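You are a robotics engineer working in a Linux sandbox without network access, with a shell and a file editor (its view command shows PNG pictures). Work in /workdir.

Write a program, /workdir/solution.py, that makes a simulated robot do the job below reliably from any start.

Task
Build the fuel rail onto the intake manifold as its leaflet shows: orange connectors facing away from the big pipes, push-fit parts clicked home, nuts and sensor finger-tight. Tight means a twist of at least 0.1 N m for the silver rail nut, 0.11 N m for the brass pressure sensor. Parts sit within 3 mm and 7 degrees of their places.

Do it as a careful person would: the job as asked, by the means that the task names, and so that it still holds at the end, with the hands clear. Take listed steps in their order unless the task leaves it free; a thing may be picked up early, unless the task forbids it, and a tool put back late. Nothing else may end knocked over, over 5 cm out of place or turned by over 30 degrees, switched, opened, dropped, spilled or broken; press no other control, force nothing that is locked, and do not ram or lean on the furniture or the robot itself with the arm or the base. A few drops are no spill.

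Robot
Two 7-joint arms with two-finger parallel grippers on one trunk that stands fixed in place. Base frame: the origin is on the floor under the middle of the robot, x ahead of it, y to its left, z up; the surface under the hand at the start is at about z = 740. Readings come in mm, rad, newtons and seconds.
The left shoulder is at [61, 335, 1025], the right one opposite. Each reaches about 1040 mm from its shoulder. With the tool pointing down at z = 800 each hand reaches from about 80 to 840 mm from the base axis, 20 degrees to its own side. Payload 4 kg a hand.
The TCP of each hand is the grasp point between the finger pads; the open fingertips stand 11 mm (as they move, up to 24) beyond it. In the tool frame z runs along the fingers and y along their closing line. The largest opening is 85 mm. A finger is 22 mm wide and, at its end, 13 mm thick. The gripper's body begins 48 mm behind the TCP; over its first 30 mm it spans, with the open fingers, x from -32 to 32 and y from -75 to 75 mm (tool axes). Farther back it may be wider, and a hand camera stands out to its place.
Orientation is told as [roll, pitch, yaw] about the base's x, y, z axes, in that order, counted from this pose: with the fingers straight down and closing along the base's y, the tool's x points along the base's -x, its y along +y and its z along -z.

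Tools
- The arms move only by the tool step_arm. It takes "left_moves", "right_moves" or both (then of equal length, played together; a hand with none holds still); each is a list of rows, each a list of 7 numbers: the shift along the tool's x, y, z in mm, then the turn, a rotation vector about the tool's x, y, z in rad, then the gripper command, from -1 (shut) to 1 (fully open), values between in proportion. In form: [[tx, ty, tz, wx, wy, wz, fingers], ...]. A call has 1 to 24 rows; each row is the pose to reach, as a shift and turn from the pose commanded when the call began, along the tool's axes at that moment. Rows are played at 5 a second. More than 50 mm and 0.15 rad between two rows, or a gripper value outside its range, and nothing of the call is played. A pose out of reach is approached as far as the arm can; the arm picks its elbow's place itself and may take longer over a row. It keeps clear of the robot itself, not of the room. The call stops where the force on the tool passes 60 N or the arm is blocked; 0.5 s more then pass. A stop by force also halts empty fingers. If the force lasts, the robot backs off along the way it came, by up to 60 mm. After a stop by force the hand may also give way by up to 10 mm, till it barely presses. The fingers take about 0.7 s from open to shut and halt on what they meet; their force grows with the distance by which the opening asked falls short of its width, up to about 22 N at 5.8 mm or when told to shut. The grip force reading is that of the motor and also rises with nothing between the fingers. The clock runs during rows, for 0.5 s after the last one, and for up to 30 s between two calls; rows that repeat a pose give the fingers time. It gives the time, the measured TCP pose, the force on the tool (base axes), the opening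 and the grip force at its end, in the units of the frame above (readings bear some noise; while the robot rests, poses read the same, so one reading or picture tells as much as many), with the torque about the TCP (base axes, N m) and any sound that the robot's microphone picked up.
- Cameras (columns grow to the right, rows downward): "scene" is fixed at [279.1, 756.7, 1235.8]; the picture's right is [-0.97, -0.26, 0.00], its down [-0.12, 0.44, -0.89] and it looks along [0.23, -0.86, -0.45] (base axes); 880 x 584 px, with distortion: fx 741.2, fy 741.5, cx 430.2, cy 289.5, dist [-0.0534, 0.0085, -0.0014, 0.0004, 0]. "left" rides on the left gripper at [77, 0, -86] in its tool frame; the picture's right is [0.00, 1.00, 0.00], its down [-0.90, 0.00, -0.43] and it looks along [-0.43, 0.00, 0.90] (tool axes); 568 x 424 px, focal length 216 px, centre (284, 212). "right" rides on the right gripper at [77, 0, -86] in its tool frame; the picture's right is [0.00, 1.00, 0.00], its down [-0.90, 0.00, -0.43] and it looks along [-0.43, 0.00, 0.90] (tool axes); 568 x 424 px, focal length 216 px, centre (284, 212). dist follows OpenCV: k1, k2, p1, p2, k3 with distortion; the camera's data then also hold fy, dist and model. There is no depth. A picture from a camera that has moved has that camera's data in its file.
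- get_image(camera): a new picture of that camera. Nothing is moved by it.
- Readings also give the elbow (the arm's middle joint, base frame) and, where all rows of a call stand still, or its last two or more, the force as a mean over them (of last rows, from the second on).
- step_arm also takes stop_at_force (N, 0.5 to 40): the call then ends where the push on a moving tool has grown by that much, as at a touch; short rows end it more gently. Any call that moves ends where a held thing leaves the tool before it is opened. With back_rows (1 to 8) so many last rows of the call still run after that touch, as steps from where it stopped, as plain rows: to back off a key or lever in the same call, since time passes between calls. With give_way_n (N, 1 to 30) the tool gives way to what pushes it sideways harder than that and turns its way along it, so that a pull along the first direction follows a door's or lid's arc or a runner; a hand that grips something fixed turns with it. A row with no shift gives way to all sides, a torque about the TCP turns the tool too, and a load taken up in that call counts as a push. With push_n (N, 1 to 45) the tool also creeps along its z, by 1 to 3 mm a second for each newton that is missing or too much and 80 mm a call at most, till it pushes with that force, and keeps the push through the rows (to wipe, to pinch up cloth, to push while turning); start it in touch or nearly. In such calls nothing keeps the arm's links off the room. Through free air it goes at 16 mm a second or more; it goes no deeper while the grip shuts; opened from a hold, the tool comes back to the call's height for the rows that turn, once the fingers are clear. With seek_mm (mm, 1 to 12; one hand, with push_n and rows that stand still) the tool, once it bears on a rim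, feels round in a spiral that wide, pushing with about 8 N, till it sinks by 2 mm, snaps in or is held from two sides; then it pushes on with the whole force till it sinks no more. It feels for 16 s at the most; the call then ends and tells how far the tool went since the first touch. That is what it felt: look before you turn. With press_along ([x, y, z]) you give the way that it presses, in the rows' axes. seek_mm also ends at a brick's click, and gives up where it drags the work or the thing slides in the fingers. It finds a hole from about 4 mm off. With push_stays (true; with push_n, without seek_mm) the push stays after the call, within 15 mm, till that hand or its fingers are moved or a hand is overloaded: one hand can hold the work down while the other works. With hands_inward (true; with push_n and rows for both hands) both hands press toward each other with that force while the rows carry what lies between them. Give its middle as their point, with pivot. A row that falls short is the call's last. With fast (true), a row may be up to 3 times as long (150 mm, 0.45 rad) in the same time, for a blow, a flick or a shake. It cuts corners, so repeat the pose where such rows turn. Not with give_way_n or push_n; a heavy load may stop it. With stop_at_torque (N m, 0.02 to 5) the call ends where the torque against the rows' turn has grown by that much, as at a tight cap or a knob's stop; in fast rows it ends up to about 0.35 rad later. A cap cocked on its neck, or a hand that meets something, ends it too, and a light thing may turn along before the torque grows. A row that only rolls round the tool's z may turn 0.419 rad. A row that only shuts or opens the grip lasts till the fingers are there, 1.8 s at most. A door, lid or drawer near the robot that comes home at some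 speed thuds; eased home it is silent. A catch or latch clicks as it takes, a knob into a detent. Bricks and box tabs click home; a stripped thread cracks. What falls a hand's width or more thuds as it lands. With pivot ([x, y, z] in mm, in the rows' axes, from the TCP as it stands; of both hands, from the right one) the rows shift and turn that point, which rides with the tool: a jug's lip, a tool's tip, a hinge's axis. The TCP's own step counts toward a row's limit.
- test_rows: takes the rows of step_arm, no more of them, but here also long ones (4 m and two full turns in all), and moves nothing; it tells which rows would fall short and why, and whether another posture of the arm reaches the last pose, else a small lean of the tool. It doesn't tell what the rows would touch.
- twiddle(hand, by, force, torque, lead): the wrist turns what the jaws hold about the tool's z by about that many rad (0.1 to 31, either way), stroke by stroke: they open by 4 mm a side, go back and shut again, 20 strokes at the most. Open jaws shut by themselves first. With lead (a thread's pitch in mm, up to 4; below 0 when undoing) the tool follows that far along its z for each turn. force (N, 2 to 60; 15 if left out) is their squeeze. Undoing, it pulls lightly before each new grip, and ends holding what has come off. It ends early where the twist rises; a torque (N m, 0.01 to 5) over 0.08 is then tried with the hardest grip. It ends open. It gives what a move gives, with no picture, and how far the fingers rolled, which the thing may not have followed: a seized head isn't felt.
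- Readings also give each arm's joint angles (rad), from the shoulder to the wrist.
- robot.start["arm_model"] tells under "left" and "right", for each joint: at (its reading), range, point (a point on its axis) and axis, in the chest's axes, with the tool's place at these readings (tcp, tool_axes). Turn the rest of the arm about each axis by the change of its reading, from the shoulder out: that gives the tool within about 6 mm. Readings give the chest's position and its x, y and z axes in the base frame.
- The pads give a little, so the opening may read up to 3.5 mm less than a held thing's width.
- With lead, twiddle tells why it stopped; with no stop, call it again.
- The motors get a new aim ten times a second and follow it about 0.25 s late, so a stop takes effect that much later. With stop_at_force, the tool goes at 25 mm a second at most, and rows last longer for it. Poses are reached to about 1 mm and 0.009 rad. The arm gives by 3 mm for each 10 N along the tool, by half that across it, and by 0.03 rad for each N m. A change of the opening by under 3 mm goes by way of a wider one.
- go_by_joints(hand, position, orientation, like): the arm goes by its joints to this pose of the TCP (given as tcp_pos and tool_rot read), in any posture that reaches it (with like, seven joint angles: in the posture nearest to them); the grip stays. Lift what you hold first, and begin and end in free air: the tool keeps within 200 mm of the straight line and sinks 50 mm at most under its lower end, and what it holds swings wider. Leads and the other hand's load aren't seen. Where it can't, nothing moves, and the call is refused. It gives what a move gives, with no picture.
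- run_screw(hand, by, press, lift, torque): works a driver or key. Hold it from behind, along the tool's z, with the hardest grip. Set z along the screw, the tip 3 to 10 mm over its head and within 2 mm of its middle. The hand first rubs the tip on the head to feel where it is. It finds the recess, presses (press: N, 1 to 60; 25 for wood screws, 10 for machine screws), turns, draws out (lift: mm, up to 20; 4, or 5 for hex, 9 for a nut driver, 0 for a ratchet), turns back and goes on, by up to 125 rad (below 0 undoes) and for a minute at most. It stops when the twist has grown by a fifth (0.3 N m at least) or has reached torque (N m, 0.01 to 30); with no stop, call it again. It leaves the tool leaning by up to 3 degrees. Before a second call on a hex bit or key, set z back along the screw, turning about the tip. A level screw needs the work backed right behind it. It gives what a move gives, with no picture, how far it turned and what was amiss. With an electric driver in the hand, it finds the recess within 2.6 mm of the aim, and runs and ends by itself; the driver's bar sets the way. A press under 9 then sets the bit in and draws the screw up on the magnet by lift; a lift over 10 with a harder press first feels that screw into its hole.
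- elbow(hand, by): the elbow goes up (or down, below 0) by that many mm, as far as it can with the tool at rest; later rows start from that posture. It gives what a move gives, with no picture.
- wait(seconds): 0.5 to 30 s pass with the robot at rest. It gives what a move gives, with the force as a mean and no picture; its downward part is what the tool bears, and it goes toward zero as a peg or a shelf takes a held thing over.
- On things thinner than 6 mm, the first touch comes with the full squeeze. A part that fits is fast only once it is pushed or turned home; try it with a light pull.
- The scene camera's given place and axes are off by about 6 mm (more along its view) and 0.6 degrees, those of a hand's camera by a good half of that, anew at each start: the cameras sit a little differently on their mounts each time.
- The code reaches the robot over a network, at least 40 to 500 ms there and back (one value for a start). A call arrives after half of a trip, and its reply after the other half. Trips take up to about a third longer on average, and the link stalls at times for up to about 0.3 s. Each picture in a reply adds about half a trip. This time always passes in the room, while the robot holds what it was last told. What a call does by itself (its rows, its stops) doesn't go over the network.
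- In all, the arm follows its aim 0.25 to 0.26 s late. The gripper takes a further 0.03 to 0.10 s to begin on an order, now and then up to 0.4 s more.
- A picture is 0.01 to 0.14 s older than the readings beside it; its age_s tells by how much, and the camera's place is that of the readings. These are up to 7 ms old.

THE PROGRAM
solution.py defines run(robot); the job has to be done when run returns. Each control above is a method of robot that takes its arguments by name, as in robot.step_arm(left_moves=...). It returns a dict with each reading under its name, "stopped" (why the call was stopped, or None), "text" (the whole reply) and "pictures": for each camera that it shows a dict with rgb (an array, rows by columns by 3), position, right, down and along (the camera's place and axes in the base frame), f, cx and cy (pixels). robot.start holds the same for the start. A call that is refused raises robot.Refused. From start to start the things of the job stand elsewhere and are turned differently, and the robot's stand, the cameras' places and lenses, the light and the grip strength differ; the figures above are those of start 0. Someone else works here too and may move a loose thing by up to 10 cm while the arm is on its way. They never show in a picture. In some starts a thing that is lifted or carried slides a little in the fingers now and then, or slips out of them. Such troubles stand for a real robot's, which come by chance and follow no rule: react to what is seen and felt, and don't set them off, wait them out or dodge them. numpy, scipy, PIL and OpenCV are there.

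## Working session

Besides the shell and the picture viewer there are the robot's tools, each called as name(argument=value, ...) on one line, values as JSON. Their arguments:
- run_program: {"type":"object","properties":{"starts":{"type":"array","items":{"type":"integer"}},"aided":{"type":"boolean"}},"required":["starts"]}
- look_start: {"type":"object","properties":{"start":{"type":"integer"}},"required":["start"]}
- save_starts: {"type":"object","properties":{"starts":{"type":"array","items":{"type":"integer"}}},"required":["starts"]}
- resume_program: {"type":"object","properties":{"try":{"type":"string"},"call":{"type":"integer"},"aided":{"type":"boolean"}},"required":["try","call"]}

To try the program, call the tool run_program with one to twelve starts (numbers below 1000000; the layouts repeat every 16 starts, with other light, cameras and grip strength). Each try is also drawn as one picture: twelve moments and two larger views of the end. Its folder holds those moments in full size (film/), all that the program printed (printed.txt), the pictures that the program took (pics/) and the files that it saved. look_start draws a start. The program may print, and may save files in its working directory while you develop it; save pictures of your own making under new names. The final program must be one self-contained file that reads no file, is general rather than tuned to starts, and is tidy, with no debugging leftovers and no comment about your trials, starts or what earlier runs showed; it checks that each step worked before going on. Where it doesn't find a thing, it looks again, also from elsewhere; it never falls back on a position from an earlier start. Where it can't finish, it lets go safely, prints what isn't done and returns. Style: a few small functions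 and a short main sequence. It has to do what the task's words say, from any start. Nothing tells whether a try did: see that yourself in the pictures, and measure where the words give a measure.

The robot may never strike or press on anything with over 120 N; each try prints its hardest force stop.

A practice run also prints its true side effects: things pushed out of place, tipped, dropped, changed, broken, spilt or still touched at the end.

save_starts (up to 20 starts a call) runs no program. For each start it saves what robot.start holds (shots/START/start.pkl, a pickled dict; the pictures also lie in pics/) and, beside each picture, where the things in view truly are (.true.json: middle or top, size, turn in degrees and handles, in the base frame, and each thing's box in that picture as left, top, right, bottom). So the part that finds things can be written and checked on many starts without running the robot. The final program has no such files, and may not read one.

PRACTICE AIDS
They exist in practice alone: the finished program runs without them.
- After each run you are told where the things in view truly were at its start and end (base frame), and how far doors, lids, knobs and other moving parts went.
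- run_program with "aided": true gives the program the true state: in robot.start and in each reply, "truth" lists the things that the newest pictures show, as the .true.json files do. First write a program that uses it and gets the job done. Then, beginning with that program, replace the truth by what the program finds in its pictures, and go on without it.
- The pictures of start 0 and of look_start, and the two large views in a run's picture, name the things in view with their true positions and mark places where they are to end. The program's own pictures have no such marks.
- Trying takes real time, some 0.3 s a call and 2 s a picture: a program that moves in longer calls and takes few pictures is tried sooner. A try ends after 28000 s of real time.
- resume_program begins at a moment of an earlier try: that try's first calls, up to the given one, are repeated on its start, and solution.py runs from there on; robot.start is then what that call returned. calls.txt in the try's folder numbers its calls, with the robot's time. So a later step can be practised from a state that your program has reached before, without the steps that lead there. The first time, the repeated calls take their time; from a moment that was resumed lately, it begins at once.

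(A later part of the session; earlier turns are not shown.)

```bash
cd /workdir && sed -n 1250,1729p solution.py
```

```text
            return
        seated = [locate_by_seat(kind, self.manifold @ seat, views, solids) for seat in self.missing(kind)]
        yield from sorted(seated, key=lambda found: -found[1])
        bulky = placed(FIXTURES[:1], self.pose) + placed(self.assembly(), self.manifold)
        floor[..., 2] += Relief(bulky, self.level, [3]).lack(floor.reshape(-1, 3)).reshape(floor.shape[:2]) - 3
        yield from over(floor)

    def find_parts(self, kind, views):
        """Adds the best likenesses of this kind to the loose things, as many as are still wanted."""
        found = []
        for pose, fit in self.candidates(kind, views):
            found.append((pose, self.credence(kind, pose, fit)))
            if sum(self.is_sure(kind, fit - 0.12) for _, fit in found) >= self.wanted(kind):
                break
        for pose, fit in sorted(found, key=lambda found: -found[1]):
            if self.is_sure(kind, fit) and self.wanted(kind) and self.is_new(kind, pose):
                self.loose.append(Thing(kind, pose))

    def close_views(self, arm, spot, yaw):
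        """Three pictures of the spot from near by, with the camera on a side that sees it."""
        def trio(index):
            above = tool((*spot[:2], max(spot[2] + 55, self.level + 80)), yaws[index])
            return [arm.vantage(above @ frame(shift), relief) for shift in ((0, -60, 0), (0, 60, 0), (30, 0, 0))]

        def drawback(index):
            return sum(2 * hidden(spot[None], apply(pose, CAMERA), solids)[0] + (pose[2, 3] - spot[2]) / 150 - 0.35
                       for pose in trio(index))

        yaws, relief = yaw + TURNS[::3], self.relief()
        solids = [piece for piece in near(spot, self.solids(), 150) if clearance(spot, [piece]) > 4]
        twists = abs(wrap(yaws - arm.bearing(tool(spot, 0))))
        return self.look_from(arm, trio(cheapest(0.3 * abs(wrap(yaws - yaw)) + 9 * (twists > 2.6), drawback)[0]))

    def recognise(self, thing, views):
        """The thing's pose and fit in these views; it is sought afresh unless it is where it was."""
        kind, others = thing.kind, self.solids(thing)
        if kind == "rail":
            return fittest(self.fit_rail(thing.pose, views, slack) for slack in (1, 4))
        spot = apply(thing.pose, PARTS[kind][0].pose[:3, 3])
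        turn = 0.003 if kind != "injector" and abs(thing.pose[2, 2]) > 0.999 else 0.1
        pose, fit = polish(kind, thing.pose, views, near(spot, others, 100), (2, 2, 1, turn, turn, 0.2))
        if fit > 0.6:
            return pose, fit
        if self.is_by_seat(thing):
            seat = min(self.missing(kind), key=lambda seat: apart(self.manifold @ seat, thing.pose))
            return fittest([(pose, fit), locate_by_seat(kind, self.manifold @ seat, views, others)])
        return fittest([(pose, fit - 0.01), self.locate(kind, spot, views, others, True)])

    def examine(self, thing, arm, yaw):
        """Looks closely at a loose thing and its neighbours; returns the thing as it truly lies."""
        spot = middle(*thing)
        views = self.close_views(arm, spot, yaw)
        pose, fit = self.recognise(thing, views)
        if fit < 0.5:
            views += self.close_views(arm, spot, heading(arm.pose) + pi)
            pose, fit = self.recognise(thing, views)
        self.loose = self.but(thing)
        if not self.is_sure(thing.kind, fit):
            self.mistakes.append(thing)
            raise Trouble(f"no {thing.kind} lies where one was seen")
        self.loose.append(Thing(thing.kind, pose))
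        for index, other in enumerate(self.loose[:-1]):
            if other.kind != "rail" and clearance(spot, pieces_of([other])) < 30:
                pose, fit = self.recognise(other, views)
                self.loose[index] = Thing(other.kind, pose) if fit > 0.4 else other
        return self.loose[-1]

    def inspect(self, arm, kind, seat):
        """Looks for a thing on its seat, from more sides for an injector's turn or if it is not plainly there.
        Adds it to the loose things as it is found, and tells whether it sits as it should."""
        def sight(views, heights):
            self.follow_manifold(views, pieces_of([thing]))
            poses, others = (raised(self.manifold @ seat, height) for height in heights), self.solids(thing)
            pose, fit = fittest(self.fit_rail(pose, views) if kind == "rail" else
                                polish(kind, pose, views, others, (0.4, 0.4, 2, 0.03, 0.03, 0.2)) for pose in poses)
            off = inv(self.manifold @ seat) @ pose
            slant = norm(rotvec(off)) if kind in KEYED else tilt(off)
            return pose, fit > 0.25 and norm(off[:3, 3]) < 2.5 and slant < 0.075

        thing = Thing(kind, self.manifold @ seat)
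        self.loose.append(thing)
        pose, sits = sight([arm.look()], [0])
        if not sits or kind == "injector":
            views = self.close_views(arm, middle(*thing), np.arctan2(-self.manifold[1, 1], -self.manifold[0, 1]))
            pose, sits = sight(views, range(0, STEPS[kind].entry + 3, 3))
        self.loose[-1] = Thing(kind, pose)
        return sits


# ---------------------------------------------------------------- routes

def rail_places(bench, thing, roll):
    """Free places along the bench for the rail at this roll, the nearest first. A toppled one may turn round,
    and may be stood on the rack, where the hand can lean farther."""
    yaws = np.copysign(pi / 2, thing.pose[1, 0]) * np.array([1, -1][:1 + is_toppled(thing)])
    turns, solids = frames("ZX", [(yaw, roll) for yaw in yaws]), bench.obstacles(thing)
    height = 6 * (roll > 1) - apply(turns[0], body("rail"))[:, 2].min()
    poses = [frame(spot) @ turn for spot in product((-60, 230, 242), range(-60, 61, 30), [height]) for turn in turns]
    if is_toppled(thing) and 0 <= roll < 1:
        poses += [frame((-6 * turn[0, 1], 45, RACK_TOP + 3 + height)) @ turn for turn in turns]
    poses = sorted(bench.pose @ poses, key=lambda pose: apart(pose, thing.pose))
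    return [pose for pose in poses if clearance(apply(pose, body("rail")), solids) > 2.5]


def free_places(bench, solids):
    """Three roomy places in front of the rack."""
    spots, places = apply(bench.pose, list(product((-85, -65), range(-190, 220, 20), [5]))), []
    merit = distances(spots, solids).min(0).clip(None, 60) - abs(spots[:, 1]) / 20
    for _ in range(3):
        places.append(spots[merit.argmax(), :2])
        merit[norm(spots[:, :2] - places[-1], axis=1) < 90] = -np.inf
    return places


def stopovers(bench, thing):
    """Groups of poses for putting a thing down on the way: upright ones first, then lying ones."""
    kind, solids = thing.kind, bench.obstacles(thing)
    if kind == "rail":
        return [[pose] for pose in rail_places(bench, thing, 0)]
    places, rolls = free_places(bench, solids), (0, pi) if kind == "injector" else TURNS
    groups = [[(*place, yaw, 0, 0) for yaw in TURNS] for place in places if kind != "injector"]
    groups += [[(*place, yaw, RESTS[kind][-1], roll) for roll in rolls]
               for place in places for yaw in pi / 4 * np.array([2, 6, 3, 5])]
    groups = [resting(kind, np.array(group), bench.level) for group in groups]
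    groups = [group for group in groups if clearance(apply(group[0], body(kind)), solids) > 8]
    holes = [bench.pose @ frame((0, y, RACK_TOP - 10)) for y in RACK_HOLES if kind == "injector"]
    rack = [hole @ turn for hole in holes if clearance(apply(hole, (0, 0, 55)), solids) > 15 for turn in SPUN[::2]]
    return [rack] + groups if rack else groups


def effort(moves):
    return sum(move.tightness + 0.3 for move in moves) if moves else np.inf


def is_roomy(moves):
    return moves and max(move.tightness for move in moves) < 0.5


def chain(planner, thing, terms, stages, limit):
    """The moves of least effort, if it is below the limit, that take a thing through the stages, each of
    which is a choice of groups of poses."""
    best, (groups, *later) = [], stages
    if thing.kind in KEYED and not later:
        terms = terms[terms[:, 0] == 0]
    for goals in groups:
        if is_roomy(best) or limit < 0.3 * len(stages):
            break
        if move := planner.move(thing, terms, goals):
            there = Thing(thing.kind, move.goal)
            rest = later and chain(planner, there, even_terms(there), later, limit - effort([move]))
            if len(rest) == len(later) and effort([move, *rest]) < limit:
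                best, limit = [move, *rest], effort([move, *rest]) - 0.15
    return best


def route(bench, thing):
    """The moves that bring a thing to a seat with the least effort, or none."""
    if is_toppled(thing):
        return righting(bench, thing)
    turns = SPUN[:1] if thing.kind in KEYED else SPUN
    seats = [[bench.manifold @ seat @ turn for seat in bench.missing(thing.kind) for turn in turns]]
    planner, stops, best = Planner(bench, bench.obstacles(thing)), stopovers(bench, thing), []
    lying = [group for group in stops if tilt(group[0]) > 0.1]
    for terms in planner.options(thing):
        for stages in ([seats], [stops, seats], [lying, stops, seats]):
            best = chain(planner, thing, terms, stages, effort(best) - 0.15) or best
            if is_roomy(best):
                return best
    return best


def righting(bench, thing):
    """The moves that bring a toppled rail nearer to upright, if need be by way of a roomier place; or none."""
    planner = Planner(bench, bench.obstacles(thing))
    rolls = RIGHTING_ROLLS if tilt(thing.pose) > 1.75 else RIGHTING_ROLLS[:2]
    better = [places for roll in rolls if (places := rail_places(bench, thing, roll))]
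    roomier = [[pose] for roll in TOPPLED_ROLLS for pose in rail_places(bench, thing, roll)]
    plans = (chain(planner, thing, terms, stages, np.inf)
             for terms in planner.options(thing) for stages in ([better], [roomier, better]))
    return next(filter(None, plans), [])


def salvage(bench, thing):
    """A move that takes a part to a free place just as it lies, or None."""
    solids, lowest = bench.obstacles(thing), apply(thing.pose, body(thing.kind))[:, 2].min()
    attitude = frame(-np.r_[middle(*thing)[:2], lowest - bench.level]) @ thing.pose
    goals = [frame((*place, 0)) @ turn @ attitude for place in free_places(bench, solids) for turn in SPUN[::4]]
    goals = [goal for goal in goals if clearance(apply(goal, body(thing.kind)), solids) > 8]
    return Planner(bench, solids).move_by(thing, *rough_grasps(thing), goals) if goals else None


def aside(bench, thing):
    """A move that takes a thing to a stopover, or None."""
    planner = Planner(bench, bench.obstacles(thing))
    groups = [group for group in stopovers(bench, thing) if apart(group[0], thing.pose) > 50]
    moves = (planner.move(thing, terms, group) for terms in planner.options(thing) for group in groups)
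    return next(filter(None, moves), None)


def difficulty(bench, thing, solids):
    planner = Planner(bench, solids)
    return planner.difficulty(thing, next(planner.options(thing)))


def blockers(bench, thing):
    """The loose parts without which the thing would be much easier to take, the nearest first."""
    def gap(other):
        return distances(apply(thing.pose, body(thing.kind)), pieces_of([other])).min()

    close = sorted((other for other in bench.but(thing) if other.kind in PARTS and gap(other) < 60), key=gap)
    aim = difficulty(bench, thing, bench.obstacles(thing)) - 0.7
    if not close or difficulty(bench, thing, bench.obstacles(thing, *close)) > aim:
        return []
    return [other for other in close if difficulty(bench, thing, bench.obstacles(thing, other)) < aim] or close


# ---------------------------------------------------------------- handling

# Rounds of small sideways offsets at which a thing is tried in its hole.
NUDGES = [[(0, 0)] * 2 + [(r * np.cos(a), r * np.sin(a)) for a in np.arange(count) * 2 * pi / count + r]
          for r, count in ((0.9, 4), (1.7, 7), (2.6, 9))]


def take(bench, thing, move):
    """Picks the thing up; returns its pose in the tool's frame."""
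    arm, at = move.arm, thing.pose @ move.hold
    bench.set_fingers(arm, min(move.width + SPARE, 85))
    bench.travel(arm, raised(before(at), 20))
    arm.go(before(at), before(at, 8), step=5, stop_at_force=4)
    if arm.feel(at, 4, 2) > 2.5:
        raise Trouble(f"the fingers met something beside the {thing.kind}")
    arm.grip(0)
    if not move.width - 5 < arm.width < move.width + 2.5:
        bench.loose = bench.but(thing)
        bench.mistakes.append(thing)
        raise Trouble(f"the fingers did not shut on the {thing.kind}")
    held = inv(move.hold)
    held[[0, 2], 3] += (inv(arm.pose) @ at)[[0, 2], 3]
    if arm.feel(raised(arm.aim, 30), 15) < -8:
        raise Trouble(f"the {thing.kind} is stuck")
    bench.loose = bench.but(thing)
    return held


def draw_in(bench, arm, load):
    """Brings a load from near the front edge in over the bench, before it is carried far or high."""
    inner = bench.pose[0, 3] - 40
    if (offset := inner - apply(arm.aim, load)[:, 0].mean()) > 20:
        upright = tool(arm.aim[:3, 3] + (offset, 0, 0), heading(arm.aim))
        bench.travel(arm, arm.vantage(upright, bench.relief(), load), load)


def carry(bench, arm, kind, held, pose):
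    """Brings the held thing to the pose and looks at it; returns how it sits in the fingers by then."""
    width = arm.width
    bench.travel(arm, pose @ inv(held), apply(held, body(kind)))
    if arm.width < max(width - 5, 4):
        raise Trouble(f"the {kind} slipped out")
    view = arm.look()
    about = frame(apply(arm.pose, (0, 0, 18)), rotvec(arm.pose))
    doubt = np.array([1, 1, 1, 0.03, 0.02, 0.02] if kind == "rail" else [0.5, 0.1, 4, 0.005, 0.08, 0.005])
    seen, agreement = refine(MODELS[kind], arm.pose @ held, [view], doubt, about, view.hand[:8], (6, 4, 2, 1.5))
    change = inv(about) @ seen @ inv(arm.pose @ held) @ about
    is_in_full_view = kind in KEYED and held[2, 2] < -0.9
    has_slid = norm(change[:3, 3]) > 2 or norm(rotvec(change)) > 0.08
    return inv(arm.pose) @ seen if (is_in_full_view or has_slid) and agreement > 0.35 else held, view


def enter(bench, arm, kind, held, pose, entry, inside, pace=1.5):
    """Brings the held thing to `entry` above the pose and lowers it, pecking round until it gets below
    `inside`. Returns the tool's pose for where it went in."""
    is_seat = bench.is_by_seat(Thing(kind, pose))
    for nudges in NUDGES:
        held, view = carry(bench, arm, kind, held, raised(pose, entry + 8))
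        if is_seat:
            seat = inv(bench.manifold) @ pose
            bench.follow_manifold([view], view.hand[:8] + placed(MODELS[kind], arm.pose @ held))
            pose = bench.manifold @ seat
        height = entry
        for nudge in nudges:
            goal = frame((*nudge, 0)) @ pose @ inv(held)
            arm.go(raised(goal, height + 2))
            height = arm.feel(raised(goal, -1), 3, pace) - 1
            if height < inside:
                return goal
            arm.go(raised(arm.aim, 3))
    raise Trouble(f"the {kind} found no way in")


def let_go(arm, width):
    arm.grip(min(width + SPARE, 85))
    arm.feel(arm.aim @ BACK, 10)


def put_down(bench, kind, held, move):
    """Puts the held thing down; an injector in the rack then drops to the bottom of its hole."""
    entry = Relief(bench.obstacles(), bench.level, [1]).lack(apply(move.goal, body(kind))).max(initial=2)
    enter(bench, move.arm, kind, held, move.goal, entry, 6)
    let_go(move.arm, move.width)
    thing = Thing(kind, move.goal.copy())
    if kind == "injector" and tilt(thing.pose) < 0.1 and not bench.is_by_seat(thing):
        thing.pose[2, 3] = bench.level + RACK_TOP - 22
    bench.loose.append(thing)


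def press(bench, thing, forces):
    """Pushes on a seated part with the shut fingertips, with each force in turn till something snaps in.
    An injector under the rail is pushed by its connector, towards its foot."""
    spots = [frame((0, 0, body(thing.kind)[:, 2].max()))]
    if thing.kind == "injector" and not bench.missing("rail"):
        spots = [frame((0, -19, 58), (lean, 0, 0)) @ frame((0, -out, 0)) for lean in (0.4, 0.25) for out in (4, 7)]
    ends = np.vstack([thing.pose @ spot @ SPUN[::2] @ frame((0, 0, fingertip(0)), (pi, 0, 0)) for spot in spots])
    costs = np.array([arm.strain(ends) + 0.1 * arm.is_parked() + np.arange(len(ends)) / 60 for arm in bench.arms])
    planner, snaps = Planner(bench, bench.obstacles()), bench.count("snap")
    best, _ = cheapest(costs.ravel(), lambda k: planner.tightness(ends[k % len(ends)] @ frame((0, 0, -6)), 0))
    if best is not None:
        arm, end = bench.arms[best // len(ends)], ends[best % len(ends)]
        bench.set_fingers(arm, 0)
        bench.travel(arm, end @ frame((0, 0, -20)))
        arm.feel(end @ frame((0, 0, -4)), 3)
        for force in forces:
            if bench.count("snap") == snaps:
                arm.feel(end @ frame((0, 0, 15)), force, 1)
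        arm.go(end @ frame((0, 0, -20)))


def secure(bench):
    """Presses the push-fit parts, gently at first, till those that have popped out have snapped in again."""
    for force, (kind, seat) in product((6, 9, 12, 12), bench.fitted):
        if STEPS[kind].fastening == "click" and bench.unclicked() > 0:
            press(bench, Thing(kind, bench.manifold @ seat), [force])


def screw(arm, kind, pose, height):
    """Turns the part, which stands this high over its seat, by its flats; tells whether it came tight."""
    spot, width, depth, _ = GRIPS[kind][0]
    at = tool(apply(pose @ spot, (0, 0, fingertip(width) - depth)), arm.bearing(arm.pose))
    arm.grip(width + SPARE)
    if tilt(arm.pose) < pi - 0.1:
        arm.go(raised(arm.aim, 25), raised(at, height + 25))
    for stint, (least, torque) in enumerate(STINTS):
        arm.feel(raised(at, max(height - stint * 4 * PITCH, least)), 5)
        if arm.twiddle(4 * 2 * pi, torque):
            return True
    return False


def install(bench, kind, held, move):
    """Fits the held thing to its seat and checks that it is there and fast."""
    arm, (_, *way_in, fastening), seat = move.arm, STEPS[kind], inv(bench.manifold) @ move.goal
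    snaps = bench.count("snap")
    goal = enter(bench, arm, kind, held, move.goal, *way_in)
    is_fast = fastening != "thread" or screw(arm, kind, bench.manifold @ seat, arm.pose[2, 3] - goal[2, 3])
    for force in (8, 12):
        if fastening == "click" and bench.count("snap") == snaps:
            arm.feel(raised(goal, -6), force, 1.5)
    let_go(arm, move.width)
    if fastening == "click" and bench.count("snap") == snaps:
        bench.loose.append(Thing(kind, bench.manifold @ seat))
        press(bench, bench.loose[-1], (18, 28, 40))
        bench.loose.pop()
        is_fast = bench.count("snap") > snaps
    if not bench.inspect(arm, kind, seat) or fastening == "click" and not is_fast:
        raise Trouble(f"the {kind} is not home")
    if not is_fast:
        print(f"Not done: a {kind} is down on its seat, but was not felt to come tight.")
    bench.loose.pop()
    bench.fitted.append(Thing(kind, seat))


def transfer(bench, thing, move, finish):
    """Takes a thing and finishes the move with it. If that fails, the thing is put back and the grasp is marked."""
    bench.failed_grasps.append(thing.pose @ move.hold)
    held = take(bench, thing, move)
    try:
        draw_in(bench, move.arm, apply(held, body(thing.kind)))
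        finish(bench, thing.kind, held, move)
    except Trouble:
        if move.arm.is_holding():
            move.arm.feel(raised(move.arm.aim, 30), 25)
            put_down(bench, thing.kind, held, move._replace(goal=thing.pose))
        raise
    bench.failed_grasps = []


def set_aside(bench, thing):
    """Moves a thing to a stopover; tells whether there was a way."""
    move = aside(bench, thing)
    if move:
        thing = bench.examine(thing, move.arm, heading(thing.pose @ move.hold))
        move = aside(bench, thing)
    if move:
        transfer(bench, thing, move, put_down)
    return bool(move)


# ---------------------------------------------------------------- the job

def make_room(bench):
    """Sets aside a part that would be hard to get at when its turn comes; tells whether there was one."""
    built = []
    for kind, step in STEPS.items():
        built += pieces_of((kind, bench.manifold @ frame(place)) for place in step.seats)
        for thing in bench.loose:
            if thing.kind == kind != "rail" and near(middle(*thing), built, 130):
                later = difficulty(bench, thing, bench.obstacles(*bench.loose) + built)
                if later > 0.9 and later > difficulty(bench, thing, bench.obstacles(thing)) + 0.6:
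                    return set_aside(bench, thing)
    return False


def advance(bench, kind):
    """Makes the next move towards fitting a part of this kind; tells whether any is still missing."""
    things = [thing for thing in reversed(bench.loose) if thing.kind == kind]
    if not things:
        bench.misses.append(kind)
        raise Trouble(f"no {kind} is in sight")
    plans = ((thing, route(bench, thing)) for thing in sorted(things, key=lambda thing: tilt(thing.pose) > 0.3))
    thing, moves = next((plan for plan in plans if plan[1]), (things[0], None))
    arm = moves[0].arm if moves else bench.arms[int(thing.pose[1, 3] < 0)]
    thing = bench.examine(thing, arm, heading(thing.pose @ moves[0].hold) if moves else 0)
    moves = route(bench, thing)
    if (not moves or moves[0].tightness > 0.5) and any(set_aside(bench, other) for other in blockers(bench, thing)):
        return True
    move = moves[0] if moves else kind in PARTS and (aside(bench, thing) or salvage(bench, thing))
    if not move:
        raise Trouble(f"there is no way to move the {kind}")
    transfer(bench, thing, move, install if bench.is_by_seat(Thing(kind, move.goal)) else put_down)
    if is_toppled(Thing(kind, move.goal)):
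        bench.survey()
    return bool(bench.missing(kind))


def free_hands(bench):
    """Lowers what a hand still holds till it touches, lets go and draws back."""
    for arm in bench.arms:
        if arm.is_holding():
            arm.go(raised(arm.aim, bench.level - arm.pose[2, 3]), step=5, stop_at_force=3)
        if not arm.is_parked():
            arm.grip(min(arm.width + SPARE, 85))
            arm.go(arm.aim @ BACK, step=5, stop_at_force=10)


def repeat(bench, step, *arguments):
    """Repeats a step while it has more to do, looking the bench over again after each setback."""
    setbacks, is_in_doubt = 0, False
    for _ in range(40):
        try:
            if is_in_doubt:
                free_hands(bench)
                bench.survey(25 * (-1) ** setbacks)
            is_in_doubt = False
            if not step(bench, *arguments):
                return
        except Trouble as trouble:
            setbacks, is_in_doubt = setbacks + 1, True
            if setbacks > 7:
                raise
            print(f"Setback: {trouble}. Looking again.")
    raise Trouble("the work made no headway")


def run(robot):
    bench = Bench(robot)
    try:
        bench.calibrate()
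        repeat(bench, Bench.survey)
        repeat(bench, make_room)
        for kind in STEPS:
            repeat(bench, advance, kind)
            repeat(bench, secure)
        if bench.unclicked() > 0:
            print("Not done: a push-fit part has popped out and was not heard to click home again.")
    except Trouble as trouble:
        print(f"Stopped: {trouble}. Not fitted:", ", ".join(kind for kind in STEPS for _ in bench.missing(kind)))
        with suppress(Trouble):
            free_hands(bench)
    for arm in bench.arms:
        with suppress(Trouble):
            bench.travel(arm, arm.home)
```

```bash
cd /workdir && ls runs/031_start107 && sha256sum solution.py final_v10.py $(ls runs/031_start107/*.py 2>/dev/null); python3 -c "import ast;ast.parse(open('solution.py').read());print('parses')"; grep -nE "open\(|truth|pickle|imwrite|#DEV|log\(" solution.py; for s in $(seq 96 107); do echo "== $s"; cat runs/031_start$s/printed.txt; done
```

```text
calls.txt
film
film.png
pics
printed.txt
solution.py
ea0bd64bffe3ddbd67ea1c9401169f23a0fe2214a7f7dc91e723bbfe8bd51445  solution.py
ea0bd64bffe3ddbd67ea1c9401169f23a0fe2214a7f7dc91e723bbfe8bd51445  final_v10.py
ea0bd64bffe3ddbd67ea1c9401169f23a0fe2214a7f7dc91e723bbfe8bd51445  runs/031_start107/solution.py
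parses
457:        light, seen = np.log(sample(view.toned.mean(2), pixels) + 10), sample(view.clear, pixels)
== 96
== 97
== 98
Setback: the injector found no way in. Looking again.
== 99
Setback: no rail lies where one was seen. Looking again.
Setback: the rail slipped out. Looking again.
Setback: the left hand did not get through: stopped in row 9 (left hand): the held thing left the tool; the commanded pose is now the measured one. Looking again.
Setback: there is no way to move the rail. Looking again.
Setback: there is no way to move the rail. Looking again.
Setback: there is no way to move the rail. Looking again.
Setback: there is no way to move the rail. Looking again.
Stopped: there is no way to move the rail. Not fitted: rail, nut, nut, damper, sensor, cap, cap
== 100
Setback: the right hand did not get through: stopped in row 1 (right hand): the held thing left the tool; the commanded pose is now the measured one. Looking again.
Setback: no nut lies where one was seen. Looking again.
== 101
Setback: the injector is not home. Looking again.
Setback: stopped in row 7 (right hand): the held thing left the tool; the commanded pose is now the measured one. Looking again.
== 102
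Setback: no injector lies where one was seen. Looking again.
== 103
Setback: the left hand did not get through: stopped in row 18 (left hand): the held thing left the tool; the commanded pose is now the measured one. Looking again.
Setback: the injector is not home. Looking again.
== 104
Setback: the right hand did not get through: stopped in row 17 (right hand): the held thing left the tool; the commanded pose is now the measured one. Looking again.
Setback: the injector is not home. Looking again.
== 105
Setback: the fingers met something beside the injector. Looking again.
Setback: the injector is not home. Looking again.
Setback: the injector is not home. Looking again.
Setback: the damper found no way in. Looking again.
== 106
Setback: the fingers did not shut on the grommet. Looking again.
Setback: the injector is not home. Looking again.
== 107
Setback: the fingers met something beside the injector. Looking again.
```

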